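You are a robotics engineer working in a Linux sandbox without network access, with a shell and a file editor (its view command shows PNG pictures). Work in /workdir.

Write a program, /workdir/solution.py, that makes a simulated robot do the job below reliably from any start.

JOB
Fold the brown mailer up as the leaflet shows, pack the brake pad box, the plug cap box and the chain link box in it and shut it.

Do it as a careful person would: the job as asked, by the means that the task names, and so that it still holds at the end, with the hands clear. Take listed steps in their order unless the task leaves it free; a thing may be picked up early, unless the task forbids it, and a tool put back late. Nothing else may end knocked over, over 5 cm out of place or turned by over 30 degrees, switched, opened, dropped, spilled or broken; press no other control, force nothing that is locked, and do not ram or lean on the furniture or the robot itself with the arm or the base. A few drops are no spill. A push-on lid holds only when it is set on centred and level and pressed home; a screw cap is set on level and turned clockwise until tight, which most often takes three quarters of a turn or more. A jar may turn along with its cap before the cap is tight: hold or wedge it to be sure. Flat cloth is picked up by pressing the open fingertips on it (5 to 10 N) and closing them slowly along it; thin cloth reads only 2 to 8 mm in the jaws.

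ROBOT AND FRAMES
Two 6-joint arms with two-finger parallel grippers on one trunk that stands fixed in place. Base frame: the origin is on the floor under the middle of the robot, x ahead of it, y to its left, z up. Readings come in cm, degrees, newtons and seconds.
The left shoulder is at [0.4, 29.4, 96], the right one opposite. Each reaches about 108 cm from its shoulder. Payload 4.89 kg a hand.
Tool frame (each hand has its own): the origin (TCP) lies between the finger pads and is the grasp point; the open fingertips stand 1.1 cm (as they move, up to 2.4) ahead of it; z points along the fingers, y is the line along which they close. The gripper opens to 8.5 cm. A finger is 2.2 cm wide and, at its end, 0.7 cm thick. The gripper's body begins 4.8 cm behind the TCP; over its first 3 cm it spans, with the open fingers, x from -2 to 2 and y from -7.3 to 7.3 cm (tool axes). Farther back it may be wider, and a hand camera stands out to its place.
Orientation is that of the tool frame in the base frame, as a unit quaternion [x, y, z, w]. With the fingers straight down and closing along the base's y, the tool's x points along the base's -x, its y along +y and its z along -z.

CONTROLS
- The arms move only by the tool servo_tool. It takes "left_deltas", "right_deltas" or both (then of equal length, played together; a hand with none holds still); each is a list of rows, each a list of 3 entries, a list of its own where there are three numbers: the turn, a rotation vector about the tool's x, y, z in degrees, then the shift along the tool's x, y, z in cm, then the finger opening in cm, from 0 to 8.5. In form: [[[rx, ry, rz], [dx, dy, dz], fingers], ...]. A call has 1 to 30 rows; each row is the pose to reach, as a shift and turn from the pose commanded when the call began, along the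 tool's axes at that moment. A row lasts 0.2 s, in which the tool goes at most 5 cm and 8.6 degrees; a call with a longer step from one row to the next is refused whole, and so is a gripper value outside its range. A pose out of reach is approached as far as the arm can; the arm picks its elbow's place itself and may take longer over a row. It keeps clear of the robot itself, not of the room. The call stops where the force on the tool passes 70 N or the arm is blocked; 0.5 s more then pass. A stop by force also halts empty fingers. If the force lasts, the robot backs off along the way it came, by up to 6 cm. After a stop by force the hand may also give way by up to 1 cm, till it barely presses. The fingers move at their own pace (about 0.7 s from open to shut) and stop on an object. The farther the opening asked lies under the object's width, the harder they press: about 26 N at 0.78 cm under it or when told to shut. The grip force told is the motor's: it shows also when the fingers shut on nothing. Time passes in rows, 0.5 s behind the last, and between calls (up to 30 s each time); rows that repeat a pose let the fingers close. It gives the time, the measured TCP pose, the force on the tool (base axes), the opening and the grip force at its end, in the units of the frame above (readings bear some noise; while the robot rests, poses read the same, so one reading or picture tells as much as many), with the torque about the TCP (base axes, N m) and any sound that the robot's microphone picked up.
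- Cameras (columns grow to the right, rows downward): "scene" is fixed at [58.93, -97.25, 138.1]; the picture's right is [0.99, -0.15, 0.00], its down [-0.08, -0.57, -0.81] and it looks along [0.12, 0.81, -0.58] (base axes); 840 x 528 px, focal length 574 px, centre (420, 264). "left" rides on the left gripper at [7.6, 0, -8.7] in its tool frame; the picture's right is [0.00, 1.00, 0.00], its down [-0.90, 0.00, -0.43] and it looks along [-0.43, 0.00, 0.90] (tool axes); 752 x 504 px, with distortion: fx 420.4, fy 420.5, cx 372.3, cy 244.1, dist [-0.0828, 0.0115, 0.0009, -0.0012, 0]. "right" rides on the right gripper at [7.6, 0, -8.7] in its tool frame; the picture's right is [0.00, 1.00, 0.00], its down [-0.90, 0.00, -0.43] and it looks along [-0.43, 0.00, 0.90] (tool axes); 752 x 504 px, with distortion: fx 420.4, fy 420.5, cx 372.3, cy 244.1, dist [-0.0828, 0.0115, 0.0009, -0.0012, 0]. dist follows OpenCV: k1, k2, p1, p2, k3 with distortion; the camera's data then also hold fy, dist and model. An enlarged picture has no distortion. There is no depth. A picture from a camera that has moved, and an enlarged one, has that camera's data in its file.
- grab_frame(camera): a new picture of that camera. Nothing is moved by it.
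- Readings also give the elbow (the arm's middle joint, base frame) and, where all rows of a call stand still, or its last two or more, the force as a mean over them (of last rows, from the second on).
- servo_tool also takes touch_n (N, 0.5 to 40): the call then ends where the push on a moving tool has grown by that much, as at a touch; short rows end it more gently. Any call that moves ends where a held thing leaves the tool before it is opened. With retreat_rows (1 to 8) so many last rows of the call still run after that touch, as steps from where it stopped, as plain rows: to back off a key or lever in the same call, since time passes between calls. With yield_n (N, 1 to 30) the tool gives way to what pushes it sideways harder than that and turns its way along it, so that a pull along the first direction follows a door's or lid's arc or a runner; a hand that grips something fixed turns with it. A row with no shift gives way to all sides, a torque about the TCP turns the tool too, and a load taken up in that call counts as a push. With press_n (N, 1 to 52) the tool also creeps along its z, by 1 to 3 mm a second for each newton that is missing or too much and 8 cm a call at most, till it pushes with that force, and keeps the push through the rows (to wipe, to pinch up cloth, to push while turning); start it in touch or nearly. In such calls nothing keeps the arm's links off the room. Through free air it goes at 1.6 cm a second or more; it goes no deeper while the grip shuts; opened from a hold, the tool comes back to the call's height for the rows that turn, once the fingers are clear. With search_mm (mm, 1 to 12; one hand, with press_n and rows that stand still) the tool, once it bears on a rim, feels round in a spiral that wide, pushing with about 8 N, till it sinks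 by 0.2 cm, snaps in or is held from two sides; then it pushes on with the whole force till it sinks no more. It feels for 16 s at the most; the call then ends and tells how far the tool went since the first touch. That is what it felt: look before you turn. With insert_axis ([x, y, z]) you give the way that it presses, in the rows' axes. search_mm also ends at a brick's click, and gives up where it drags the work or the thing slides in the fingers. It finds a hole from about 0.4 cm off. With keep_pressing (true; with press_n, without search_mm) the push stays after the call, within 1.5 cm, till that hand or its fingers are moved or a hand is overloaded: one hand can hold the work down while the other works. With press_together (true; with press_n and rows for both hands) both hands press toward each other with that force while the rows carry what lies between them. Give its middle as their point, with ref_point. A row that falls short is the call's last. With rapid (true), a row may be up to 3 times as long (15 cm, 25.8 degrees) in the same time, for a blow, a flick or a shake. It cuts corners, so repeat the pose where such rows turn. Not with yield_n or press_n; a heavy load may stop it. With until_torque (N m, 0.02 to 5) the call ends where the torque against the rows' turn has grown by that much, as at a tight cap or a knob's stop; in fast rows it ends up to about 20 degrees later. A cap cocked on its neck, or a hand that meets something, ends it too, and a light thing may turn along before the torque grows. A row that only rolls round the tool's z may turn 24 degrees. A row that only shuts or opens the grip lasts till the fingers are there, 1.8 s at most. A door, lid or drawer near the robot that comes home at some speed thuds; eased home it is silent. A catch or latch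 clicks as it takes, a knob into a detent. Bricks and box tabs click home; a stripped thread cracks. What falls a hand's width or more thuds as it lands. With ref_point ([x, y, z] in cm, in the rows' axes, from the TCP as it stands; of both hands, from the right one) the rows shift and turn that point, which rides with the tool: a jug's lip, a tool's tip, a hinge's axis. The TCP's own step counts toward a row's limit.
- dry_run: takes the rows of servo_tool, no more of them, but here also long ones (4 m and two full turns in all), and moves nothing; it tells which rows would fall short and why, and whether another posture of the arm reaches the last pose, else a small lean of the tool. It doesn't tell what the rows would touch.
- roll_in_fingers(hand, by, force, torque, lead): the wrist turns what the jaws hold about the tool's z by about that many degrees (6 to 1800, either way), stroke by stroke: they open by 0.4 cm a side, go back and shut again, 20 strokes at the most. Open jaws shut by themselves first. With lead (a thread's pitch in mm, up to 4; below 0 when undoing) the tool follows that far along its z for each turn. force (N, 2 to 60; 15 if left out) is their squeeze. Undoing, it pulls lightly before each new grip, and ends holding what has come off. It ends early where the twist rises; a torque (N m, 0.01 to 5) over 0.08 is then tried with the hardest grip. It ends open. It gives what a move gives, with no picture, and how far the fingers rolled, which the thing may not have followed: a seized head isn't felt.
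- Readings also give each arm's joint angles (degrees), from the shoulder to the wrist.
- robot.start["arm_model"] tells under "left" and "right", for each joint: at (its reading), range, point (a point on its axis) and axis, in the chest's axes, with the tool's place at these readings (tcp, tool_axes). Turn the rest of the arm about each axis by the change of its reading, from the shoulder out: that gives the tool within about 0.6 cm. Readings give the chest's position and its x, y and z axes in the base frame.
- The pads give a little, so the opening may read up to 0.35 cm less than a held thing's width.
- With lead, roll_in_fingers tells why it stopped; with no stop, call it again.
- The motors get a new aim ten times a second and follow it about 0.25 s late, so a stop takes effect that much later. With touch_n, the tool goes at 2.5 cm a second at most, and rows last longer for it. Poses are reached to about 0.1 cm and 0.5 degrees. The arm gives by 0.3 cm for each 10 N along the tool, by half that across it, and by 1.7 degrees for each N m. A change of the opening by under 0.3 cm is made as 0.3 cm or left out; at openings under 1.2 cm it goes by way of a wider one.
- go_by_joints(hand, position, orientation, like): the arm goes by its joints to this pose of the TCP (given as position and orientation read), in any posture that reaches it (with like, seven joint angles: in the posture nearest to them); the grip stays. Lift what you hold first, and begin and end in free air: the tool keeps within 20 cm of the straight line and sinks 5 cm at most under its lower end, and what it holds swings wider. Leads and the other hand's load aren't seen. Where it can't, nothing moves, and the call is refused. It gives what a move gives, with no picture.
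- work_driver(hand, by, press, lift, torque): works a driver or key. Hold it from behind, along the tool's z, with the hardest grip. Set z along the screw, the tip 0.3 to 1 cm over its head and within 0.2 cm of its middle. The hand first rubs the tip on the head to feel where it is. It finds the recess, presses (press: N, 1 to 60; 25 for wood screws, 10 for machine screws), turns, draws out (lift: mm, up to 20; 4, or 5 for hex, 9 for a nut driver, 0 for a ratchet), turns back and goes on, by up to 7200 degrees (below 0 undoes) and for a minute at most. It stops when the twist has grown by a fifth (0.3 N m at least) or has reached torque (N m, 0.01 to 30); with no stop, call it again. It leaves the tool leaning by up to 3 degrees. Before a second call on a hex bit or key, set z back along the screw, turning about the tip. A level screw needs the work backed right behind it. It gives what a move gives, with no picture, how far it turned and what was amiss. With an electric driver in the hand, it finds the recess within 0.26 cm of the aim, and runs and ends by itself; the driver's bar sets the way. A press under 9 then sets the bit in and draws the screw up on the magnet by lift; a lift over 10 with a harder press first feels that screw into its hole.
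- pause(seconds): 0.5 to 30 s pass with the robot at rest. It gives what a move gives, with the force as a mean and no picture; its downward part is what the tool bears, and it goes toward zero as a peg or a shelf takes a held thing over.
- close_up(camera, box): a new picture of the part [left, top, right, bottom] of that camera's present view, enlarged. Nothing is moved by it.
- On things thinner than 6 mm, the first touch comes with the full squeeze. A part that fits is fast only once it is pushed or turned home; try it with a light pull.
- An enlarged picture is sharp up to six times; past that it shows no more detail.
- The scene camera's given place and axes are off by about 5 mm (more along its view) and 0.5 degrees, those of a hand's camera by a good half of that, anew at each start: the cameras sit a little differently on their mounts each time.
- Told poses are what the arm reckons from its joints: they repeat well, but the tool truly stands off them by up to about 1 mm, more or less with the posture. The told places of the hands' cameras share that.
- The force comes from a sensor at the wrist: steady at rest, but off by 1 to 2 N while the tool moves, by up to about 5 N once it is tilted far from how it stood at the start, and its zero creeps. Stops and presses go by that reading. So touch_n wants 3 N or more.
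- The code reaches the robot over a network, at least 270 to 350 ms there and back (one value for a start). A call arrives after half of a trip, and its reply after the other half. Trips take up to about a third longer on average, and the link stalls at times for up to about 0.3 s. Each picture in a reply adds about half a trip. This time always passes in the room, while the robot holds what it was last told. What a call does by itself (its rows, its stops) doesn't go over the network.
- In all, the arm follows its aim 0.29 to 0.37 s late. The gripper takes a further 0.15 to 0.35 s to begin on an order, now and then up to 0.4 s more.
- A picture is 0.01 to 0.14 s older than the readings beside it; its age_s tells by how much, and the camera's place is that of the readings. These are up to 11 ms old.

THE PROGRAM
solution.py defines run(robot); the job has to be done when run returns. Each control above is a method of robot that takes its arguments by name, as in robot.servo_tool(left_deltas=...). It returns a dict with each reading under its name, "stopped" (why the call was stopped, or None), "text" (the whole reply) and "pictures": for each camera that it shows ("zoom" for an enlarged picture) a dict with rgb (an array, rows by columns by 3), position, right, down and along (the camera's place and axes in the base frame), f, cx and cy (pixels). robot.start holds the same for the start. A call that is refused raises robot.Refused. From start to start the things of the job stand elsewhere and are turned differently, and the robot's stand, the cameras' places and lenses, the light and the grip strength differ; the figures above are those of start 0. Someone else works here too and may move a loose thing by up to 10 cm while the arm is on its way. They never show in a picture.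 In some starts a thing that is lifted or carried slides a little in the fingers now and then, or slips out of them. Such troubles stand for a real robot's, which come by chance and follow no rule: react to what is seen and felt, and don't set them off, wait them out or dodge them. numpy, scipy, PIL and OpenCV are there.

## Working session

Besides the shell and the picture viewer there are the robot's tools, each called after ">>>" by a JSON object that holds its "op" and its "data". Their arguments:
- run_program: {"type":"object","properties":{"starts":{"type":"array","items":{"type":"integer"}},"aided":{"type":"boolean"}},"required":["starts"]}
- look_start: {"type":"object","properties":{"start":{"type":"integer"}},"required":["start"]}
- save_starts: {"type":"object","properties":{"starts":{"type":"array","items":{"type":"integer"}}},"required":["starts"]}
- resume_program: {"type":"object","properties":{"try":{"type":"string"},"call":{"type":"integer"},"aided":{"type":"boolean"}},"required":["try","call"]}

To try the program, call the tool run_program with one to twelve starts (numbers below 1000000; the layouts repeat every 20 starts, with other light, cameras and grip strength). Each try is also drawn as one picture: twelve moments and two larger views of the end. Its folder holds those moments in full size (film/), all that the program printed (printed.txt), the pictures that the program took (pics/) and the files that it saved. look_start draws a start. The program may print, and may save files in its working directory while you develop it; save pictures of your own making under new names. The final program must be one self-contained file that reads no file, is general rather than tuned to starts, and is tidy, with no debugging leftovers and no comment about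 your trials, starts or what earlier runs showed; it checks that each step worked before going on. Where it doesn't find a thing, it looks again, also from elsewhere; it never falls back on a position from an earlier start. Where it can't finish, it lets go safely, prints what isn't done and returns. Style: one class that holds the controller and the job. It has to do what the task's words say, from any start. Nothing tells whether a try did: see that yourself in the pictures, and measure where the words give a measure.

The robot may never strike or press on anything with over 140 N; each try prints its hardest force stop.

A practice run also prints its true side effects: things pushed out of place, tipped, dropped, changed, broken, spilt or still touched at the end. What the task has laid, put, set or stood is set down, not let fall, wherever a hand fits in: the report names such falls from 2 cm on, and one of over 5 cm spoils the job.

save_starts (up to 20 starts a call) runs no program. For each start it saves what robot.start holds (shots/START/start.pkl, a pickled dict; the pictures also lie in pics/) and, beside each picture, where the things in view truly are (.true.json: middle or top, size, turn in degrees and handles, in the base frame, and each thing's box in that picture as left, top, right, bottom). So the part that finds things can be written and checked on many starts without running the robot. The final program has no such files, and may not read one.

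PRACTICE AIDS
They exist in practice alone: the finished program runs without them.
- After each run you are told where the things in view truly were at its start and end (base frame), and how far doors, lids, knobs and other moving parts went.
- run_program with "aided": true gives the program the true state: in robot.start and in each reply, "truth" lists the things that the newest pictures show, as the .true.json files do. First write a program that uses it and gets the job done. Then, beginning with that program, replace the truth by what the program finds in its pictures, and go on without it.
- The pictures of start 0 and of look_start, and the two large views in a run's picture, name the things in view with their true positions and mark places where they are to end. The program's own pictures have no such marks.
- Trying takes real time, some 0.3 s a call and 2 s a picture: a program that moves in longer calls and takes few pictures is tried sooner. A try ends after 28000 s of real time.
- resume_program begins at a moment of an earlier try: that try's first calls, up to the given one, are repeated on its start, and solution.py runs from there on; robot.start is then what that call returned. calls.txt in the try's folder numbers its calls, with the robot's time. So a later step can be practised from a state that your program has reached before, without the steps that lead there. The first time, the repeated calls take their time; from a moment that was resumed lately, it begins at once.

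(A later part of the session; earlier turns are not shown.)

>>> {"op": "run_program", "data": {"starts": [100,101,122,103,124,125,106,127,108,130], "aided": true}}

```text
start 100: the program ran to its end; ended at 8 s after 6 calls; force stops 0; side effects: none; picture: runs/038_start100/film.png
truly, at the start (base frame, cm): brown mailer middle [69.5, -22.0, 74.1], turned -84.0 degrees; brake pad box middle [76.5, 21.7, 74.8], turned -166.0 degrees; brown mailer inside top [69.9, -22.0, 74.3], turned -84.0 degrees; plug cap box middle [84.8, -41.6, 74.8], turned 152.0 degrees; chain link box middle [70.9, -52.4, 74.8], turned 132.0 degrees; brown mailer right front ear middle [62.1, -34.4, 74.1], turned to -0.0 degrees (shut 90.0, open 0.0); brown mailer right inner wall middle [71.7, -41.6, 74.1], turned to 0.0 degrees (shut 90.0, open 0.0); brown mailer right wall top middle [71.3, -38.1, 74.1], turned to 0.0 degrees (shut 90.0, open 0.0); brown mailer right outer wall middle [70.9, -34.5, 74.1], turned to -0.0 degrees (shut 90.0, open 0.0); brown mailer left inner wall middle [67.4, -2.4, 74.1], turned to 0.0 degrees (shut 90.0, open 0.0); brown mailer left wall top middle [67.8, -5.9, 74.1], turned to 0.0 degrees (shut 90.0, open 0.0); brown mailer front wall middle [60.7, -23.0, 74.1], turned to 0.0 degrees (shut 90.0, open 0.0); brown mailer left front ear middle [59.6, -11.5, 74.1], turned to -0.0 degrees (shut 90.0, open 0.0); brown mailer left outer wall middle [68.2, -9.5, 74.1], turned to -0.0 degrees (shut 90.0, open 0.0); brown mailer right back ear middle [79.5, -32.5, 74.1], turned to 0.0 degrees (shut 90.0, open 0.0); brown mailer left back ear middle [77.0, -9.6, 74.1], turned to 0.0 degrees (shut 90.0, open 0.0)
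truly, at the end (base frame, cm): brown mailer middle [69.5, -22.0, 74.1], turned -84.0 degrees; brake pad box middle [76.5, 21.7, 74.8], turned -166.0 degrees; brown mailer inside top [69.9, -22.0, 74.3], turned -84.0 degrees; plug cap box middle [84.8, -41.6, 74.8], turned 152.0 degrees; chain link box middle [70.9, -52.4, 74.8], turned 132.0 degrees; brown mailer left front ear middle [59.6, -11.5, 74.1], turned to -0.0 degrees (shut 90.0, open 0.0); brown mailer front wall middle [60.7, -23.0, 74.1], turned to 0.0 degrees (shut 90.0, open 0.0); brown mailer left outer wall middle [68.2, -9.5, 74.1], turned to -0.0 degrees (shut 90.0, open 0.0); brown mailer left wall top middle [67.8, -5.9, 74.1], turned to 0.0 degrees (shut 90.0, open 0.0); brown mailer left inner wall middle [67.4, -2.4, 74.1], turned to 0.0 degrees (shut 90.0, open 0.0); brown mailer left back ear middle [77.0, -9.6, 74.1], turned to 0.0 degrees (shut 90.0, open 0.0); brown mailer right front ear middle [62.1, -34.4, 74.1], turned to -0.0 degrees (shut 90.0, open 0.0); brown mailer back wall middle [78.4, -21.0, 74.1], turned to -0.0 degrees (shut 90.0, open 0.0); brown mailer right outer wall middle [70.9, -34.5, 74.1], turned to -0.0 degrees (shut 90.0, open 0.0); brown mailer right wall top middle [71.3, -38.1, 74.1], turned to 0.0 degrees (shut 90.0, open 0.0); brown mailer right back ear middle [79.5, -32.5, 74.1], turned to 0.0 degrees (shut 90.0, open 0.0)
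truly, parts that move: brown mailer right front ear turns from 90 (shut) to 0 (open) degrees: -0 at the start, -0 to -0 on the way, -0 at the end; brown mailer right inner wall turns from 90 (shut) to 0 (open) degrees: 0 at the start, 0 to 0 on the way, 0 at the end; brown mailer right wall top turns from 90 (shut) to 0 (open) degrees: 0 at the start, 0 to 0 on the way, 0 at the end; brown mailer right outer wall turns from 90 (shut) to 0 (open) degrees: -0 at the start, -0 to -0 on the way, -0 at the end; brown mailer left inner wall turns from 90 (shut) to 0 (open) degrees: 0 at the start, 0 to 0 on the way, 0 at the end; brown mailer left wall top turns from 90 (shut) to 0 (open) degrees: 0 at the start, 0 to 0 on the way, 0 at the end; brown mailer front wall turns from 90 (shut) to 0 (open) degrees: 0 at the start, 0 to 0 on the way, 0 at the end; brown mailer left front ear turns from 90 (shut) to 0 (open) degrees: -0 at the start, -0 to -0 on the way, -0 at the end

start 101: the program ran to its end; ended at 161 s after 60 calls; force stops 0; side effects: none; picture: runs/038_start101/film.png
truly, at the start (base frame, cm): brown mailer middle [71.9, 2.9, 74.1], turned -75.0 degrees; brake pad box middle [75.5, 36.8, 74.8], turned 22.0 degrees; brown mailer inside top [72.3, 3.0, 74.3], turned -75.0 degrees; plug cap box middle [90.6, -15.3, 74.8], turned 104.0 degrees; chain link box middle [66.3, -41.6, 74.8], turned 131.0 degrees; brown mailer right front ear middle [66.3, -10.5, 74.1], turned to -0.0 degrees (shut 90.0, open 0.0); brown mailer right inner wall middle [76.9, -16.2, 74.1], turned to 0.0 degrees (shut 90.0, open 0.0); brown mailer right wall top middle [76.0, -12.8, 74.1], turned to 0.0 degrees (shut 90.0, open 0.0); brown mailer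 right outer wall middle [75.1, -9.3, 74.1], turned to -0.0 degrees (shut 90.0, open 0.0); brown mailer front wall middle [63.3, 0.6, 74.1], turned to 0.0 degrees (shut 90.0, open 0.0); brown mailer left inner wall middle [66.8, 21.9, 74.1], turned to 0.0 degrees (shut 90.0, open 0.0); brown mailer left wall top middle [67.7, 18.5, 74.1], turned to 0.0 degrees (shut 90.0, open 0.0); brown mailer left front ear middle [60.4, 11.7, 74.1], turned to -0.0 degrees (shut 90.0, open 0.0); brown mailer left outer wall middle [68.6, 15.0, 74.1], turned to -0.0 degrees (shut 90.0, open 0.0); brown mailer left back ear middle [77.4, 16.2, 74.1], turned to 0.0 degrees (shut 90.0, open 0.0); brown mailer right back ear middle [83.3, -6.0, 74.1], turned to 0.0 degrees (shut 90.0, open 0.0)
truly, at the end (base frame, cm): brown mailer middle [59.7, 0.2, 74.2], turned -90.0 degrees; brake pad box middle [75.5, 36.8, 74.8], turned 22.0 degrees; brown mailer inside top [60.1, 0.2, 74.3], turned -90.0 degrees; plug cap box middle [91.3, -30.0, 74.8], turned 0.0 degrees; chain link box middle [66.3, -41.6, 74.8], turned 131.0 degrees; brown mailer left inner wall middle [59.7, 19.9, 74.1], turned to 0.5 degrees (shut 90.0, open 0.0); brown mailer left wall top middle [59.7, 16.4, 74.2], turned to -0.6 degrees (shut 90.0, open 0.0); brown mailer left outer wall middle [59.7, 12.8, 74.2], turned to 0.0 degrees (shut 90.0, open 0.0); brown mailer left back ear middle [66.4, 11.6, 77.2], turned to -15.7 degrees (shut 90.0, open 0.0); brown mailer left lid wing middle [66.6, 10.8, 86.1], turned to 0.0 degrees (shut 90.0, open 0.0); brown mailer left front ear middle [51.0, 11.7, 74.2], turned to 0.2 degrees (shut 90.0, open 0.0); brown mailer back wall middle [65.7, 0.2, 77.4], turned to 83.4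 degrees (shut 90.0, open 0.0); brown mailer lid middle [66.6, 0.2, 86.1], turned to 1.2 degrees (shut 90.0, open 0.0); brown mailer right lid wing middle [66.6, -10.4, 86.1], turned to 0.0 degrees (shut 90.0, open 0.0); brown mailer front wall middle [50.8, 0.2, 74.2], turned to 0.0 degrees (shut 90.0, open 0.0); brown mailer tuck flap middle [67.3, 0.2, 94.4], turned to 1.2 degrees (shut 90.0, open 0.0)
truly, parts that move: brown mailer right front ear turns from 90 (shut) to 0 (open) degrees: -0 at the start, -0 to -0 on the way, 0 at the end; brown mailer right inner wall turns from 90 (shut) to 0 (open) degrees: 0 at the start, 0 to 0 on the way, 0 at the end; brown mailer right wall top turns from 90 (shut) to 0 (open) degrees: 0 at the start, 0 to 0 on the way, 0 at the end; brown mailer right outer wall turns from 90 (shut) to 0 (open) degrees: -0 at the start, -0 to -0 on the way, 0 at the end; brown mailer front wall turns from 90 (shut) to 0 (open) degrees: 0 at the start, 0 to 0 on the way, 0 at the end; brown mailer left inner wall turns from 90 (shut) to 0 (open) degrees: 0 at the start, 0 to 0.6 on the way, 0.5 at the end; brown mailer left wall top turns from 90 (shut) to 0 (open) degrees: 0 at the start, -0.6 to 0 on the way, -0.6 at the end; brown mailer left front ear turns from 90 (shut) to 0 (open) degrees: -0 at the start, -0 to 0.2 on the way, 0.2 at the end
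._core._exceptions._UFuncOutputCastingError: Cannot cast ufunc 'multiply' output from dtype('float64') to dtype('bool') with casting rule 'same_kind'

start 122: the program ran to its end; ended at 177 s after 71 calls; force stops 0; side effects: none; picture: runs/038_start122/film.png
truly, at the start (base frame, cm): brown mailer middle [72.8, -5.0, 74.1], turned -79.0 degrees; brake pad box middle [84.8, 25.2, 74.8], turned -146.0 degrees; brown mailer inside top [73.2, -4.9, 74.3], turned -79.0 degrees; plug cap box middle [67.4, -26.5, 74.8], turned 16.0 degrees; chain link box middle [78.5, -34.9, 74.8], turned 121.0 degrees; brown mailer right front ear middle [66.3, -17.9, 74.1], turned to -0.0 degrees (shut 90.0, open 0.0); brown mailer right inner wall middle [76.4, -24.4, 74.1], turned to 0.0 degrees (shut 90.0, open 0.0); brown mailer left inner wall middle [69.2, 14.4, 74.1], turned to 0.0 degrees (shut 90.0, open 0.0); brown mailer right wall top middle [75.8, -20.9, 74.1], turned to 0.0 degrees (shut 90.0, open 0.0); brown mailer right outer wall middle [75.1, -17.4, 74.1], turned to -0.0 degrees (shut 90.0, open 0.0); brown mailer left wall top middle [69.9, 10.9, 74.1], turned to 0.0 degrees (shut 90.0, open 0.0); brown mailer front wall middle [64.1, -6.6, 74.1], turned to 0.0 degrees (shut 90.0, open 0.0); brown mailer left front ear middle [62.1, 4.7, 74.1], turned to -0.0 degrees (shut 90.0, open 0.0); brown mailer left outer wall middle [70.5, 7.4, 74.1], turned to -0.0 degrees (shut 90.0, open 0.0); brown mailer right back ear middle [83.5, -14.7, 74.1], turned to 0.0 degrees (shut 90.0, open 0.0); brown mailer left back ear middle [79.3, 7.9, 74.1], turned to 0.0 degrees (shut 90.0, open 0.0)
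truly, at the end (base frame, cm): brown mailer middle [64.8, 0.3, 74.1], turned -89.0 degrees; brake pad box middle [85.3, 31.0, 74.8], turned -180.0 degrees; brown mailer inside top [65.2, 0.3, 74.3], turned -89.0 degrees; plug cap box middle [70.0, -42.1, 74.8], turned 0.0 degrees; chain link box middle [78.5, -34.9, 74.8], turned 121.0 degrees; brown mailer left inner wall middle [64.6, 20.0, 74.2], turned to 0.4 degrees (shut 90.0, open 0.0); brown mailer left wall top middle [64.6, 16.5, 74.2], turned to -0.4 degrees (shut 90.0, open 0.0); brown mailer left outer wall middle [64.6, 12.9, 74.2], turned to 0.0 degrees (shut 90.0, open 0.0); brown mailer left back ear middle [71.4, 11.7, 77.2], turned to -19.7 degrees (shut 90.0, open 0.0); brown mailer left lid wing middle [71.2, 11.0, 86.1], turned to 0.0 degrees (shut 90.0, open 0.0); brown mailer left front ear middle [55.9, 11.7, 74.1], turned to 0.0 degrees (shut 90.0, open 0.0); brown mailer back wall middle [70.7, 0.4, 77.4], turned to 85.3 degrees (shut 90.0, open 0.0); brown mailer lid middle [71.3, 0.4, 86.1], turned to 1.1 degrees (shut 90.0, open 0.0); brown mailer right lid wing middle [71.4, -10.2, 86.1], turned to 0.0 degrees (shut 90.0, open 0.0); brown mailer front wall middle [55.9, 0.2, 74.1], turned to -0.1 degrees (shut 90.0, open 0.0); brown mailer tuck flap middle [71.8, 0.4, 94.5], turned to 1.2 degrees (shut 90.0, open 0.0)
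truly, parts that move: brown mailer right front ear turns from 90 (shut) to 0 (open) degrees: -0 at the start, -0 to -0 on the way, 0 at the end; brown mailer right inner wall turns from 90 (shut) to 0 (open) degrees: 0 at the start, 0 to 0 on the way, -0 at the end; brown mailer left inner wall turns from 90 (shut) to 0 (open) degrees: 0 at the start, 0 to 0.6 on the way, 0.4 at the end; brown mailer right wall top turns from 90 (shut) to 0 (open) degrees: 0 at the start, 0 to 0 on the way, 0 at the end; brown mailer right outer wall turns from 90 (shut) to 0 (open) degrees: -0 at the start, -0 to 0.1 on the way, 0 at the end; brown mailer left wall top turns from 90 (shut) to 0 (open) degrees: 0 at the start, -0.6 to 0.1 on the way, -0.4 at the end; brown mailer front wall turns from 90 (shut) to 0 (open) degrees: 0 at the start, -0.1 to 0 on the way, -0.1 at the end; brown mailer left front ear turns from 90 (shut) to 0 (open) degrees: -0 at the start, -0 to -0 on the way, 0 at the end
._core._exceptions._UFuncOutputCastingError: Cannot cast ufunc 'multiply' output from dtype('float64') to dtype('bool') with casting rule 'same_kind'

start 103: the program ran to its end; ended at 153 s after 61 calls; force stops 0; side effects: none; picture: runs/038_start103/film.png
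truly, at the start (base frame, cm): brown mailer middle [74.2, -2.4, 74.1], turned -96.0 degrees; brake pad box middle [87.7, 17.4, 74.8], turned 177.0 degrees; brown mailer inside top [74.6, -2.4, 74.3], turned -96.0 degrees; plug cap box middle [69.0, -43.1, 74.8], turned 94.0 degrees; chain link box middle [88.5, -26.1, 74.8], turned 97.0 degrees; brown mailer left front ear middle [66.7, 10.0, 74.1], turned to -0.0 degrees (shut 90.0, open 0.0); brown mailer front wall middle [65.4, -1.4, 74.1], turned to 0.0 degrees (shut 90.0, open 0.0); brown mailer right inner wall middle [72.1, -22.0, 74.1], turned to 0.0 degrees (shut 90.0, open 0.0); brown mailer left outer wall middle [75.5, 10.1, 74.1], turned to -0.0 degrees (shut 90.0, open 0.0); brown mailer left wall top middle [75.9, 13.7, 74.1], turned to 0.0 degrees (shut 90.0, open 0.0); brown mailer left inner wall middle [76.3, 17.2, 74.1], turned to 0.0 degrees (shut 90.0, open 0.0); brown mailer right front ear middle [64.3, -12.9, 74.1], turned to -0.0 degrees (shut 90.0, open 0.0); brown mailer right wall top middle [72.5, -18.5, 74.1], turned to 0.0 degrees (shut 90.0, open 0.0); brown mailer right outer wall middle [72.9, -14.9, 74.1], turned to -0.0 degrees (shut 90.0, open 0.0); brown mailer left back ear middle [84.1, 8.1, 74.1], turned to 0.0 degrees (shut 90.0, open 0.0); brown mailer right back ear middle [81.7, -14.8, 74.1], turned to 0.0 degrees (shut 90.0, open 0.0)
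truly, at the end (base frame, cm): brown mailer middle [59.9, 0.2, 74.2], turned -90.0 degrees; brake pad box middle [88.1, 31.1, 74.8], turned -180.0 degrees; brown mailer inside top [60.3, 0.2, 74.3], turned -90.0 degrees; plug cap box middle [69.0, -43.1, 74.8], turned 94.0 degrees; chain link box middle [88.5, -26.1, 74.8], turned 97.0 degrees; brown mailer left inner wall middle [59.9, 19.9, 74.1], turned to 0.4 degrees (shut 90.0, open 0.0); brown mailer left wall top middle [59.9, 16.4, 74.2], turned to -0.5 degrees (shut 90.0, open 0.0); brown mailer left outer wall middle [59.9, 12.8, 74.2], turned to 0.0 degrees (shut 90.0, open 0.0); brown mailer left back ear middle [66.6, 11.6, 77.2], turned to -16.9 degrees (shut 90.0, open 0.0); brown mailer left lid wing middle [66.7, 10.8, 86.1], turned to 0.0 degrees (shut 90.0, open 0.0); brown mailer left front ear middle [51.1, 11.7, 74.2], turned to 0.0 degrees (shut 90.0, open 0.0); brown mailer back wall middle [65.9, 0.2, 77.4], turned to 83.9 degrees (shut 90.0, open 0.0); brown mailer lid middle [66.7, 0.2, 86.1], turned to 1.2 degrees (shut 90.0, open 0.0); brown mailer right lid wing middle [66.7, -10.4, 86.1], turned to 0.0 degrees (shut 90.0, open 0.0); brown mailer front wall middle [51.0, 0.2, 74.2], turned to -0.0 degrees (shut 90.0, open 0.0); brown mailer tuck flap middle [67.4, 0.2, 94.4], turned to 1.2 degrees (shut 90.0, open 0.0)
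truly, parts that move: brown mailer left front ear turns from 90 (shut) to 0 (open) degrees: -0 at the start, -0 to -0 on the way, 0 at the end; brown mailer front wall turns from 90 (shut) to 0 (open) degrees: 0 at the start, 0 to 0 on the way, -0 at the end; brown mailer right inner wall turns from 90 (shut) to 0 (open) degrees: 0 at the start, -0.1 to 0 on the way, -0.1 at the end; brown mailer left outer wall turns from 90 (shut) to 0 (open) degrees: -0 at the start, -0 to 0.4 on the way, 0 at the end; brown mailer left wall top turns from 90 (shut) to 0 (open) degrees: 0 at the start, -0.5 to 0 on the way, -0.5 at the end; brown mailer left inner wall turns from 90 (shut) to 0 (open) degrees: 0 at the start, 0 to 0.5 on the way, 0.4 at the end; brown mailer right front ear turns from 90 (shut) to 0 (open) degrees: -0 at the start, -0 to -0 on the way, 0 at the end; brown mailer right wall top turns from 90 (shut) to 0 (open) degrees: 0 at the start, 0 to 0 on the way, 0 at the end
._core._exceptions._UFuncOutputCastingError: Cannot cast ufunc 'multiply' output from dtype('float64') to dtype('bool') with casting rule 'same_kind'

start 124: the program ran to its end; ended at 166 s after 63 calls; force stops 0; side effects: none; picture: runs/038_start124/film.png
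truly, at the start (base frame, cm): brown mailer middle [80.2, -3.6, 74.1], turned 9.0 degrees; brake pad box middle [78.7, 40.6, 74.8], turned -93.0 degrees; brown mailer inside top [80.2, -3.2, 74.3], turned 9.0 degrees; plug cap box middle [77.3, -34.6, 74.8], turned -133.0 degrees; chain link box middle [65.3, -19.5, 74.8], turned 131.0 degrees; brown mailer left lid wing middle [67.0, 12.2, 74.1], turned to 0.0 degrees (shut 90.0, open 0.0); brown mailer left back ear middle [67.5, 3.3, 74.1], turned to 0.0 degrees (shut 90.0, open 0.0); brown mailer tuck flap middle [76.1, 22.1, 74.1], turned to -0.0 degrees (shut 90.0, open 0.0); brown mailer left inner wall middle [60.8, -6.7, 74.1], turned to 0.0 degrees (shut 90.0, open 0.0); brown mailer lid middle [77.4, 13.9, 74.1], turned to -0.0 degrees (shut 90.0, open 0.0); brown mailer left wall top middle [64.3, -6.1, 74.1], turned to -0.0 degrees (shut 90.0, open 0.0); brown mailer left outer wall middle [67.8, -5.5, 74.1], turned to -0.0 degrees (shut 90.0, open 0.0); brown mailer left front ear middle [70.3, -14.0, 74.1], turned to -0.0 degrees (shut 90.0, open 0.0); brown mailer back wall middle [78.8, 5.3, 74.1], turned to -0.0 degrees (shut 90.0, open 0.0); brown mailer right lid wing middle [87.9, 15.6, 74.1], turned to 0.0 degrees (shut 90.0, open 0.0)
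truly, at the end (base frame, cm): brown mailer middle [59.9, 0.3, 74.2], turned -90.0 degrees; brake pad box middle [78.7, 40.6, 74.8], turned -93.0 degrees; brown mailer inside top [60.3, 0.3, 74.3], turned -90.0 degrees; plug cap box middle [77.3, -34.6, 74.8], turned -133.0 degrees; chain link box middle [65.0, -33.0, 74.8], turned -180.0 degrees; brown mailer left inner wall middle [60.0, 20.0, 74.1], turned to 0.5 degrees (shut 90.0, open 0.0); brown mailer left wall top middle [60.0, 16.5, 74.2], turned to -0.5 degrees (shut 90.0, open 0.0); brown mailer left outer wall middle [60.0, 12.9, 74.2], turned to 0.0 degrees (shut 90.0, open 0.0); brown mailer left back ear middle [66.7, 11.6, 77.2], turned to -17.3 degrees (shut 90.0, open 0.0); brown mailer left lid wing middle [66.8, 10.8, 86.1], turned to 0.0 degrees (shut 90.0, open 0.0); brown mailer left front ear middle [51.2, 11.8, 74.2], turned to 0.0 degrees (shut 90.0, open 0.0); brown mailer back wall middle [65.9, 0.2, 77.4], turned to 83.9 degrees (shut 90.0, open 0.0); brown mailer lid middle [66.7, 0.2, 86.1], turned to 1.2 degrees (shut 90.0, open 0.0); brown mailer right lid wing middle [66.7, -10.4, 86.1], turned to 0.2 degrees (shut 90.0, open 0.0); brown mailer front wall middle [51.0, 0.3, 74.2], turned to -0.0 degrees (shut 90.0, open 0.0); brown mailer tuck flap middle [67.4, 0.2, 94.4], turned to 1.2 degrees (shut 90.0, open 0.0)
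truly, parts that move: brown mailer left lid wing turns from 90 (shut) to 0 (open) degrees: 0 at the start, 0 to 0 on the way, 0 at the end; brown mailer left back ear turns from 90 (shut) to 0 (open) degrees: 0 at the start, -34.5 to 0 on the way, -17.3 at the end; brown mailer tuck flap turns from 90 (shut) to 0 (open) degrees: -0 at the start, -0 to 1.8 on the way, 1.2 at the end; brown mailer left inner wall turns from 90 (shut) to 0 (open) degrees: 0 at the start, 0 to 0.5 on the way, 0.5 at the end; brown mailer lid turns from 90 (shut) to 0 (open) degrees: -0 at the start, -0 to 7.3 on the way, 1.2 at the end; brown mailer left wall top turns from 90 (shut) to 0 (open) degrees: -0 at the start, -0.5 to 0.1 on the way, -0.5 at the end; brown mailer left outer wall turns from 90 (shut) to 0 (open) degrees: -0 at the start, -0 to 0.2 on the way, 0 at the end; brown mailer left front ear turns from 90 (shut) to 0 (open) degrees: -0 at the start, -0 to -0 on the way, 0 at the end
._core._exceptions._UFuncOutputCastingError: Cannot cast ufunc 'multiply' output from dtype('float64') to dtype('bool') with casting rule 'same_kind'

start 125: the program ran to its end; ended at 180 s after 72 calls; force stops 0; side effects: none; picture: runs/038_start125/film.png
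truly, at the start (base frame, cm): brown mailer middle [75.9, -15.3, 74.1], turned -102.0 degrees; brake pad box middle [67.9, 19.9, 74.8], turned 34.0 degrees; brown mailer inside top [76.3, -15.4, 74.3], turned -102.0 degrees; plug cap box middle [62.0, -38.7, 74.8], turned -77.0 degrees; chain link box middle [83.0, -47.6, 74.8], turned 168.0 degrees; brown mailer left front ear middle [69.6, -2.3, 74.1], turned to -0.0 degrees (shut 90.0, open 0.0); brown mailer right inner wall middle [71.9, -34.6, 74.1], turned to 0.0 degrees (shut 90.0, open 0.0); brown mailer right wall top middle [72.6, -31.1, 74.1], turned to 0.0 degrees (shut 90.0, open 0.0); brown mailer right front ear middle [65.0, -24.8, 74.1], turned to -0.0 degrees (shut 90.0, open 0.0); brown mailer left inner wall middle [79.8, 4.0, 74.1], turned to 0.0 degrees (shut 90.0, open 0.0); brown mailer left wall top middle [79.1, 0.6, 74.1], turned to 0.0 degrees (shut 90.0, open 0.0); brown mailer right outer wall middle [73.3, -27.6, 74.1], turned to -0.0 degrees (shut 90.0, open 0.0); brown mailer left outer wall middle [78.4, -2.9, 74.1], turned to -0.0 degrees (shut 90.0, open 0.0); brown mailer front wall middle [67.2, -13.5, 74.1], turned to 0.0 degrees (shut 90.0, open 0.0); brown mailer right back ear middle [82.2, -28.3, 74.1], turned to 0.0 degrees (shut 90.0, open 0.0)
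truly, at the end (base frame, cm): brown mailer middle [59.5, 0.3, 74.1], turned -90.0 degrees; brake pad box middle [65.9, 35.0, 74.8], turned 0.0 degrees; brown mailer inside top [59.9, 0.3, 74.3], turned -90.0 degrees; plug cap box middle [64.3, -46.0, 74.8], turned 0.0 degrees; chain link box middle [83.0, -47.6, 74.8], turned 168.0 degrees; brown mailer left inner wall middle [59.5, 20.0, 74.1], turned to 0.5 degrees (shut 90.0, open 0.0); brown mailer left wall top middle [59.5, 16.4, 74.2], turned to -0.5 degrees (shut 90.0, open 0.0); brown mailer left outer wall middle [59.5, 12.9, 74.2], turned to 0.1 degrees (shut 90.0, open 0.0); brown mailer left back ear middle [66.2, 11.7, 77.2], turned to -14.9 degrees (shut 90.0, open 0.0); brown mailer left lid wing middle [66.6, 10.8, 86.1], turned to 0.0 degrees (shut 90.0, open 0.0); brown mailer left front ear middle [50.7, 11.8, 74.1], turned to 0.0 degrees (shut 90.0, open 0.0); brown mailer back wall middle [65.6, 0.2, 77.4], turned to 82.4 degrees (shut 90.0, open 0.0); brown mailer lid middle [66.6, 0.2, 86.1], turned to 1.3 degrees (shut 90.0, open 0.0); brown mailer right lid wing middle [66.6, -10.4, 86.1], turned to 0.0 degrees (shut 90.0, open 0.0); brown mailer front wall middle [50.6, 0.3, 74.1], turned to -0.2 degrees (shut 90.0, open 0.0); brown mailer tuck flap middle [67.5, 0.2, 94.4], turned to 1.2 degrees (shut 90.0, open 0.0)
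truly, parts that move: brown mailer left front ear turns from 90 (shut) to 0 (open) degrees: -0 at the start, -0 to -0 on the way, 0 at the end; brown mailer right inner wall turns from 90 (shut) to 0 (open) degrees: 0 at the start, 0 to 0 on the way, -0 at the end; brown mailer right wall top turns from 90 (shut) to 0 (open) degrees: 0 at the start, 0 to 0 on the way, 0 at the end; brown mailer right front ear turns from 90 (shut) to 0 (open) degrees: -0 at the start, -0 to -0 on the way, 0 at the end; brown mailer left inner wall turns from 90 (shut) to 0 (open) degrees: 0 at the start, 0 to 0.7 on the way, 0.5 at the end; brown mailer left wall top turns from 90 (shut) to 0 (open) degrees: 0 at the start, -0.6 to 0 on the way, -0.5 at the end; brown mailer right outer wall turns from 90 (shut) to 0 (open) degrees: -0 at the start, -0 to -0 on the way, 0 at the end; brown mailer left outer wall turns from 90 (shut) to 0 (open) degrees: -0 at the start, -0 to 0.2 on the way, 0.1 at the end
._core._exceptions._UFuncOutputCastingError: Cannot cast ufunc 'multiply' output from dtype('float64') to dtype('bool') with casting rule 'same_kind'

start 106: the program ran to its end; ended at 186 s after 72 calls; force stops 0; side effects: none; picture: runs/038_start106/film.png
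truly, at the start (base frame, cm): brown mailer middle [78.3, -1.8, 74.1], turned -51.0 degrees; brake pad box middle [76.2, 30.8, 74.8], turned -10.0 degrees; brown mailer inside top [78.6, -1.5, 74.3], turned -51.0 degrees; plug cap box middle [72.0, -24.6, 74.8], turned 1.0 degrees; chain link box middle [87.7, -30.7, 74.8], turned -102.0 degrees; brown mailer left inner wall middle [66.0, 13.6, 74.1], turned to -0.0 degrees (shut 90.0, open 0.0); brown mailer left wall top middle [68.2, 10.9, 74.1], turned to -0.0 degrees (shut 90.0, open 0.0); brown mailer left front ear middle [64.3, 1.7, 74.1], turned to -0.0 degrees (shut 90.0, open 0.0); brown mailer left outer wall middle [70.4, 8.1, 74.1], turned to -0.0 degrees (shut 90.0, open 0.0); brown mailer left back ear middle [78.0, 12.7, 74.1], turned to 0.0 degrees (shut 90.0, open 0.0); brown mailer right front ear middle [78.6, -16.2, 74.1], turned to -0.0 degrees (shut 90.0, open 0.0); brown mailer front wall middle [71.3, -7.3, 74.1], turned to 0.0 degrees (shut 90.0, open 0.0); brown mailer left lid wing middle [85.5, 17.5, 74.1], turned to 0.0 degrees (shut 90.0, open 0.0); brown mailer right inner wall middle [90.6, -17.2, 74.1], turned to 0.0 degrees (shut 90.0, open 0.0); brown mailer right wall top middle [88.4, -14.4, 74.1], turned to 0.0 degrees (shut 90.0, open 0.0); brown mailer right outer wall middle [86.1, -11.6, 74.1], turned to -0.0 degrees (shut 90.0, open 0.0)
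truly, at the end (base frame, cm): brown mailer middle [64.7, 0.2, 74.1], turned -89.0 degrees; brake pad box middle [76.2, 30.8, 74.8], turned -10.0 degrees; brown mailer inside top [65.1, 0.2, 74.3], turned -89.0 degrees; plug cap box middle [71.5, -34.0, 74.8], turned 0.0 degrees; chain link box middle [87.6, -35.0, 74.8], turned -180.0 degrees; brown mailer left inner wall middle [64.4, 19.9, 74.2], turned to 0.4 degrees (shut 90.0, open 0.0); brown mailer left wall top middle [64.5, 16.4, 74.2], turned to -0.5 degrees (shut 90.0, open 0.0); brown mailer left outer wall middle [64.5, 12.8, 74.2], turned to 0.1 degrees (shut 90.0, open 0.0); brown mailer left back ear middle [71.2, 11.7, 77.2], turned to -15.2 degrees (shut 90.0, open 0.0); brown mailer left lid wing middle [71.5, 10.9, 86.1], turned to 0.0 degrees (shut 90.0, open 0.0); brown mailer left front ear middle [55.8, 11.6, 74.1], turned to 0.0 degrees (shut 90.0, open 0.0); brown mailer back wall middle [70.8, 0.3, 77.4], turned to 83.2 degrees (shut 90.0, open 0.0); brown mailer lid middle [71.7, 0.3, 86.1], turned to 1.2 degrees (shut 90.0, open 0.0); brown mailer right lid wing middle [71.8, -10.3, 86.1], turned to 0.0 degrees (shut 90.0, open 0.0); brown mailer front wall middle [55.8, 0.1, 74.1], turned to -0.0 degrees (shut 90.0, open 0.0); brown mailer tuck flap middle [72.4, 0.3, 94.4], turned to 1.2 degrees (shut 90.0, open 0.0)
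truly, parts that move: brown mailer left inner wall turns from 90 (shut) to 0 (open) degrees: -0 at the start, -0 to 0.6 on the way, 0.4 at the end; brown mailer left wall top turns from 90 (shut) to 0 (open) degrees: -0 at the start, -0.5 to -0 on the way, -0.5 at the end; brown mailer left front ear turns from 90 (shut) to 0 (open) degrees: -0 at the start, -0 to -0 on the way, 0 at the end; brown mailer left outer wall turns from 90 (shut) to 0 (open) degrees: -0 at the start, -0 to 0.5 on the way, 0.1 at the end; brown mailer left back ear turns from 90 (shut) to 0 (open) degrees: 0 at the start, -31.8 to 0 on the way, -15.2 at the end; brown mailer right front ear turns from 90 (shut) to 0 (open) degrees: -0 at the start, -0 to -0 on the way, 0 at the end; brown mailer front wall turns from 90 (shut) to 0 (open) degrees: 0 at the start, 0 to 0 on the way, -0 at the end; brown mailer left lid wing turns from 90 (shut) to 0 (open) degrees: 0 at the start, 0 to 0 on the way, 0 at the end
._core._exceptions._UFuncOutputCastingError: Cannot cast ufunc 'multiply' output from dtype('float64') to dtype('bool') with casting rule 'same_kind'

start 127: the program ran to its end; ended at 183 s after 72 calls; force stops 0; side effects: none; picture: runs/038_start127/film.png
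truly, at the start (base frame, cm): brown mailer middle [76.2, -3.5, 74.1], turned -55.0 degrees; brake pad box middle [93.7, 36.3, 74.8], turned 123.0 degrees; brown mailer inside top [76.5, -3.3, 74.3], turned -55.0 degrees; plug cap box middle [72.7, -27.9, 74.8], turned 140.0 degrees; chain link box middle [101.1, -21.9, 74.8], turned -175.0 degrees; brown mailer left inner wall middle [64.8, 12.6, 74.1], turned to 0.0 degrees (shut 90.0, open 0.0); brown mailer right front ear middle [75.6, -18.0, 74.1], turned to -0.0 degrees (shut 90.0, open 0.0); brown mailer left wall top middle [66.9, 9.7, 74.1], turned to 0.0 degrees (shut 90.0, open 0.0); brown mailer left outer wall middle [68.9, 6.8, 74.1], turned to -0.0 degrees (shut 90.0, open 0.0); brown mailer left front ear middle [62.4, 0.9, 74.1], turned to -0.0 degrees (shut 90.0, open 0.0); brown mailer right inner wall middle [87.5, -19.7, 74.1], turned to 0.0 degrees (shut 90.0, open 0.0); brown mailer left back ear middle [76.7, 10.9, 74.1], turned to 0.0 degrees (shut 90.0, open 0.0); brown mailer right wall top middle [85.5, -16.8, 74.1], turned to 0.0 degrees (shut 90.0, open 0.0); brown mailer right outer wall middle [83.4, -13.8, 74.1], turned to -0.0 degrees (shut 90.0, open 0.0); brown mailer front wall middle [68.9, -8.6, 74.1], turned to 0.0 degrees (shut 90.0, open 0.0); brown mailer left lid wing middle [84.5, 15.3, 74.1], turned to 0.0 degrees (shut 90.0, open 0.0)
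truly, at the end (base frame, cm): brown mailer middle [64.8, 0.3, 74.2], turned -89.0 degrees; brake pad box middle [93.7, 36.3, 74.8], turned 123.0 degrees; brown mailer inside top [65.2, 0.3, 74.3], turned -89.0 degrees; plug cap box middle [69.3, -34.0, 74.8], turned 180.0 degrees; chain link box middle [92.4, -33.0, 74.8], turned 180.0 degrees; brown mailer left inner wall middle [64.4, 20.0, 74.1], turned to 0.4 degrees (shut 90.0, open 0.0); brown mailer left wall top middle [64.5, 16.5, 74.2], turned to -0.5 degrees (shut 90.0, open 0.0); brown mailer left outer wall middle [64.5, 12.9, 74.2], turned to 0.0 degrees (shut 90.0, open 0.0); brown mailer left back ear middle [71.3, 11.8, 77.2], turned to -15.4 degrees (shut 90.0, open 0.0); brown mailer left lid wing middle [71.6, 11.0, 86.1], turned to 0.0 degrees (shut 90.0, open 0.0); brown mailer left front ear middle [55.8, 11.6, 74.1], turned to 0.0 degrees (shut 90.0, open 0.0); brown mailer back wall middle [70.9, 0.4, 77.4], turned to 83.1 degrees (shut 90.0, open 0.0); brown mailer lid middle [71.8, 0.4, 86.1], turned to 1.2 degrees (shut 90.0, open 0.0); brown mailer right lid wing middle [72.0, -10.2, 86.1], turned to 0.0 degrees (shut 90.0, open 0.0); brown mailer front wall middle [55.9, 0.1, 74.1], turned to -0.4 degrees (shut 90.0, open 0.0); brown mailer tuck flap middle [72.6, 0.5, 94.4], turned to 1.2 degrees (shut 90.0, open 0.0)
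truly, parts that move: brown mailer left inner wall turns from 90 (shut) to 0 (open) degrees: 0 at the start, 0 to 0.6 on the way, 0.4 at the end; brown mailer right front ear turns from 90 (shut) to 0 (open) degrees: -0 at the start, -0 to -0 on the way, 0 at the end; brown mailer left wall top turns from 90 (shut) to 0 (open) degrees: 0 at the start, -0.5 to 0 on the way, -0.5 at the end; brown mailer left outer wall turns from 90 (shut) to 0 (open) degrees: -0 at the start, -0 to 0.3 on the way, 0 at the end; brown mailer left front ear turns from 90 (shut) to 0 (open) degrees: -0 at the start, -0 to -0 on the way, 0 at the end; brown mailer right inner wall turns from 90 (shut) to 0 (open) degrees: 0 at the start, 0 to 0 on the way, 0 at the end; brown mailer left back ear turns from 90 (shut) to 0 (open) degrees: 0 at the start, -31.8 to 0 on the way, -15.4 at the end; brown mailer right wall top turns from 90 (shut) to 0 (open) degrees: 0 at the start, 0 to 0.1 on the way, 0.1 at the end
._core._exceptions._UFuncOutputCastingError: Cannot cast ufunc 'multiply' output from dtype('float64') to dtype('bool') with casting rule 'same_kind'

start 108: the program ran to its end; ended at 157 s after 61 calls; force stops 0; side effects: none; picture: runs/038_start108/film.png
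truly, at the start (base frame, cm): brown mailer middle [78.9, -4.2, 74.1], turned -49.0 degrees; brake pad box middle [75.5, 31.3, 74.8], turned 15.0 degrees; brown mailer inside top [79.2, -3.9, 74.3], turned -49.0 degrees; plug cap box middle [81.9, -29.2, 74.8], turned 93.0 degrees; chain link box middle [91.9, -34.6, 74.8], turned 154.0 degrees; brown mailer left inner wall middle [66.0, 10.8, 74.1], turned to -0.0 degrees (shut 90.0, open 0.0); brown mailer left wall top middle [68.3, 8.1, 74.1], turned to -0.0 degrees (shut 90.0, open 0.0); brown mailer left outer wall middle [70.6, 5.4, 74.1], turned to -0.0 degrees (shut 90.0, open 0.0); brown mailer left front ear middle [64.7, -1.2, 74.1], turned to -0.0 degrees (shut 90.0, open 0.0); brown mailer left back ear middle [78.0, 10.3, 74.1], turned to 0.0 degrees (shut 90.0, open 0.0); brown mailer left lid wing middle [85.3, 15.4, 74.1], turned to 0.0 degrees (shut 90.0, open 0.0); brown mailer front wall middle [72.1, -10.0, 74.1], turned to 0.0 degrees (shut 90.0, open 0.0); brown mailer back wall middle [85.6, 1.7, 74.1], turned to -0.0 degrees (shut 90.0, open 0.0); brown mailer right front ear middle [79.7, -18.6, 74.1], turned to -0.0 degrees (shut 90.0, open 0.0)
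truly, at the end (base frame, cm): brown mailer middle [64.7, 0.3, 74.1], turned -89.0 degrees; brake pad box middle [75.5, 31.3, 74.8], turned 15.0 degrees; brown mailer inside top [65.1, 0.3, 74.3], turned -89.0 degrees; plug cap box middle [80.5, -36.0, 74.8], turned 0.0 degrees; chain link box middle [91.9, -34.6, 74.8], turned 154.0 degrees; brown mailer left inner wall middle [64.3, 20.0, 74.2], turned to 0.3 degrees (shut 90.0, open 0.0); brown mailer left wall top middle [64.3, 16.5, 74.2], turned to -0.4 degrees (shut 90.0, open 0.0); brown mailer left outer wall middle [64.4, 12.9, 74.2], turned to 0.0 degrees (shut 90.0, open 0.0); brown mailer left back ear middle [71.1, 11.8, 77.2], turned to -15.4 degrees (shut 90.0, open 0.0); brown mailer left lid wing middle [71.5, 11.0, 86.1], turned to 0.0 degrees (shut 90.0, open 0.0); brown mailer left front ear middle [55.7, 11.6, 74.2], turned to 0.1 degrees (shut 90.0, open 0.0); brown mailer back wall middle [70.8, 0.4, 77.4], turned to 82.8 degrees (shut 90.0, open 0.0); brown mailer lid middle [71.7, 0.4, 86.1], turned to 1.2 degrees (shut 90.0, open 0.0); brown mailer right lid wing middle [72.0, -10.2, 86.1], turned to 0.0 degrees (shut 90.0, open 0.0); brown mailer front wall middle [55.8, 0.1, 74.1], turned to -0.0 degrees (shut 90.0, open 0.0); brown mailer tuck flap middle [72.6, 0.5, 94.4], turned to 1.2 degrees (shut 90.0, open 0.0)
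truly, parts that move: brown mailer left inner wall turns from 90 (shut) to 0 (open) degrees: -0 at the start, -0 to 0.6 on the way, 0.3 at the end; brown mailer left wall top turns from 90 (shut) to 0 (open) degrees: -0 at the start, -0.5 to 0.1 on the way, -0.4 at the end; brown mailer left outer wall turns from 90 (shut) to 0 (open) degrees: -0 at the start, -0 to 0.4 on the way, 0 at the end; brown mailer left front ear turns from 90 (shut) to 0 (open) degrees: -0 at the start, -0 to 0.3 on the way, 0.1 at the end; brown mailer left back ear turns from 90 (shut) to 0 (open) degrees: 0 at the start, -31.8 to 0 on the way, -15.4 at the end; brown mailer left lid wing turns from 90 (shut) to 0 (open) degrees: 0 at the start, 0 to 0 on the way, 0 at the end; brown mailer front wall turns from 90 (shut) to 0 (open) degrees: 0 at the start, 0 to 0 on the way, -0 at the end; brown mailer back wall turns from 90 (shut) to 0 (open) degrees: -0 at the start, -0.9 to 150.8 on the way, 82.8 at the end
._core._exceptions._UFuncOutputCastingError: Cannot cast ufunc 'multiply' output from dtype('float64') to dtype('bool') with casting rule 'same_kind'

start 130: the program ran to its end; ended at 199 s after 83 calls; force stops 0; side effects: none; picture: runs/038_start130/film.png
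truly, at the start (base frame, cm): brown mailer middle [73.4, -7.2, 74.1], turned -109.0 degrees; brake pad box middle [85.8, 28.5, 74.8], turned 21.0 degrees; brown mailer inside top [73.8, -7.3, 74.3], turned -109.0 degrees; plug cap box middle [77.4, -32.8, 74.8], turned -32.0 degrees; chain link box middle [86.6, -28.6, 74.8], turned 155.0 degrees; brown mailer left front ear middle [68.7, 6.5, 74.1], turned to -0.0 degrees (shut 90.0, open 0.0); brown mailer front wall middle [65.0, -4.4, 74.1], turned to 0.0 degrees (shut 90.0, open 0.0); brown mailer right inner wall middle [67.1, -25.9, 74.1], turned to 0.0 degrees (shut 90.0, open 0.0); brown mailer right wall top middle [68.2, -22.5, 74.1], turned to 0.0 degrees (shut 90.0, open 0.0); brown mailer left outer wall middle [77.4, 4.8, 74.1], turned to -0.0 degrees (shut 90.0, open 0.0); brown mailer left wall top middle [78.5, 8.2, 74.1], turned to 0.0 degrees (shut 90.0, open 0.0); brown mailer left inner wall middle [79.7, 11.5, 74.1], turned to 0.0 degrees (shut 90.0, open 0.0); brown mailer right back ear middle [78.0, -20.9, 74.1], turned to 0.0 degrees (shut 90.0, open 0.0); brown mailer right outer wall middle [69.4, -19.1, 74.1], turned to -0.0 degrees (shut 90.0, open 0.0); brown mailer right front ear middle [61.4, -15.3, 74.1], turned to -0.0 degrees (shut 90.0, open 0.0); brown mailer right lid wing middle [86.7, -22.9, 74.1], turned to 0.0 degrees (shut 90.0, open 0.0)
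truly, at the end (base frame, cm): brown mailer middle [59.5, 0.2, 74.1], turned -88.0 degrees; brake pad box middle [87.0, 31.9, 74.8], turned 0.0 degrees; brown mailer inside top [59.9, 0.2, 74.3], turned -88.0 degrees; plug cap box middle [78.0, -35.9, 74.8], turned 1.0 degrees; chain link box middle [90.9, -35.0, 74.8], turned -180.0 degrees; brown mailer left inner wall middle [58.9, 19.9, 74.2], turned to 0.5 degrees (shut 90.0, open 0.0); brown mailer left wall top middle [59.0, 16.4, 74.2], turned to -0.5 degrees (shut 90.0, open 0.0); brown mailer left outer wall middle [59.1, 12.8, 74.2], turned to 0.1 degrees (shut 90.0, open 0.0); brown mailer left back ear middle [65.9, 11.8, 77.1], turned to -14.5 degrees (shut 90.0, open 0.0); brown mailer left lid wing middle [66.7, 11.0, 86.0], turned to 0.0 degrees (shut 90.0, open 0.0); brown mailer left front ear middle [50.4, 11.5, 74.1], turned to 0.0 degrees (shut 90.0, open 0.0); brown mailer back wall middle [65.7, 0.4, 77.4], turned to 80.6 degrees (shut 90.0, open 0.0); brown mailer lid middle [67.0, 0.4, 86.0], turned to 0.9 degrees (shut 90.0, open 0.0); brown mailer right lid wing middle [67.3, -10.2, 86.0], turned to 0.0 degrees (shut 90.0, open 0.0); brown mailer front wall middle [50.6, 0.0, 74.1], turned to -0.1 degrees (shut 90.0, open 0.0); brown mailer tuck flap middle [68.2, 0.5, 94.3], turned to 1.2 degrees (shut 90.0, open 0.0)
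truly, parts that move: brown mailer left front ear turns from 90 (shut) to 0 (open) degrees: -0 at the start, -0 to -0 on the way, 0 at the end; brown mailer front wall turns from 90 (shut) to 0 (open) degrees: 0 at the start, -0.1 to 0 on the way, -0.1 at the end; brown mailer right inner wall turns from 90 (shut) to 0 (open) degrees: 0 at the start, 0 to 0 on the way, 0 at the end; brown mailer right wall top turns from 90 (shut) to 0 (open) degrees: 0 at the start, 0 to 0 on the way, 0 at the end; brown mailer left outer wall turns from 90 (shut) to 0 (open) degrees: -0 at the start, -0 to 0.3 on the way, 0.1 at the end; brown mailer left wall top turns from 90 (shut) to 0 (open) degrees: 0 at the start, -0.7 to 0.1 on the way, -0.5 at the end; brown mailer left inner wall turns from 90 (shut) to 0 (open) degrees: 0 at the start, 0 to 0.7 on the way, 0.5 at the end; brown mailer right back ear turns from 90 (shut) to 0 (open) degrees: 0 at the start, -30.7 to 0.1 on the way, -14.5 at the end
._core._exceptions._UFuncOutputCastingError: Cannot cast ufunc 'multiply' output from dtype('float64') to dtype('bool') with casting rule 'same_kind'
```

```bash
cd /workdir; cat runs/038_start100/log.txt runs/038_start100/printed.txt; cat runs/038_start100/calls.txt; tail -12 runs/038_start130/log.txt; grep -h mismatch runs/038*/log.txt | tr '\n' ' '
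```

```text
   >> 4 feel_table left hand out of reach, approached as far as the arm can: row 12 (row 12: the arm would meet the other arm; short by 1.4 cm and 0.0 degrees)
Stopped: row 1 steps farther than a row can; nothing moved. Not done: fold the walls and their ears, lock the side walls, pack the brake pad box, pack the plug cap box, pack the chain link box, shut the mailer.
1 2.5 s servo_tool
2 2.9 s grab_frame
3 3.5 s grab_frame
4 7.5 s servo_tool
   mismatch  48 0.01
  [shove ] #53  pose [ 68.1    0.   -90.31] tilt 0 off [ 0.   -0.05] -0.3
   mismatch  56 0.0
  [shove ] #60  pose [ 60.1   -0.1  -89.69] tilt 0 off [0.1  0.05] 0.3
   mismatch  83 0.01
nc(a, 'round', decimals=decimals, out=out)
    return _wrapit(obj, method, *args, **kwds)
    result = getattr(arr, method)(*args, **kwds)
numpy._core._exceptions._UFuncOutputCastingError: Cannot cast ufunc 'multiply' output from dtype('float64') to dtype('bool') with casting rule 'same_kind'

   mismatch  26 0.01    mismatch  33 0.01    mismatch  60 0.02    mismatch  26 0.01    mismatch  33 0.0    mismatch  61 0.02    mismatch  37 0.01    mismatch  45 0.01    mismatch  72 0.01    mismatch  26 0.01    mismatch  34 0.01    mismatch  61 0.01    mismatch  37 0.01    mismatch  44 0.01    mismatch  71 0.04    mismatch  26 0.01    mismatch  36 0.0    mismatch  63 0.01    mismatch  37 0.0    mismatch  45 0.01    mismatch  72 0.01    mismatch  37 0.0    mismatch  45 0.0    mismatch  72 0.0    mismatch  48 0.01    mismatch  56 0.0    mismatch  83 0.01 
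```

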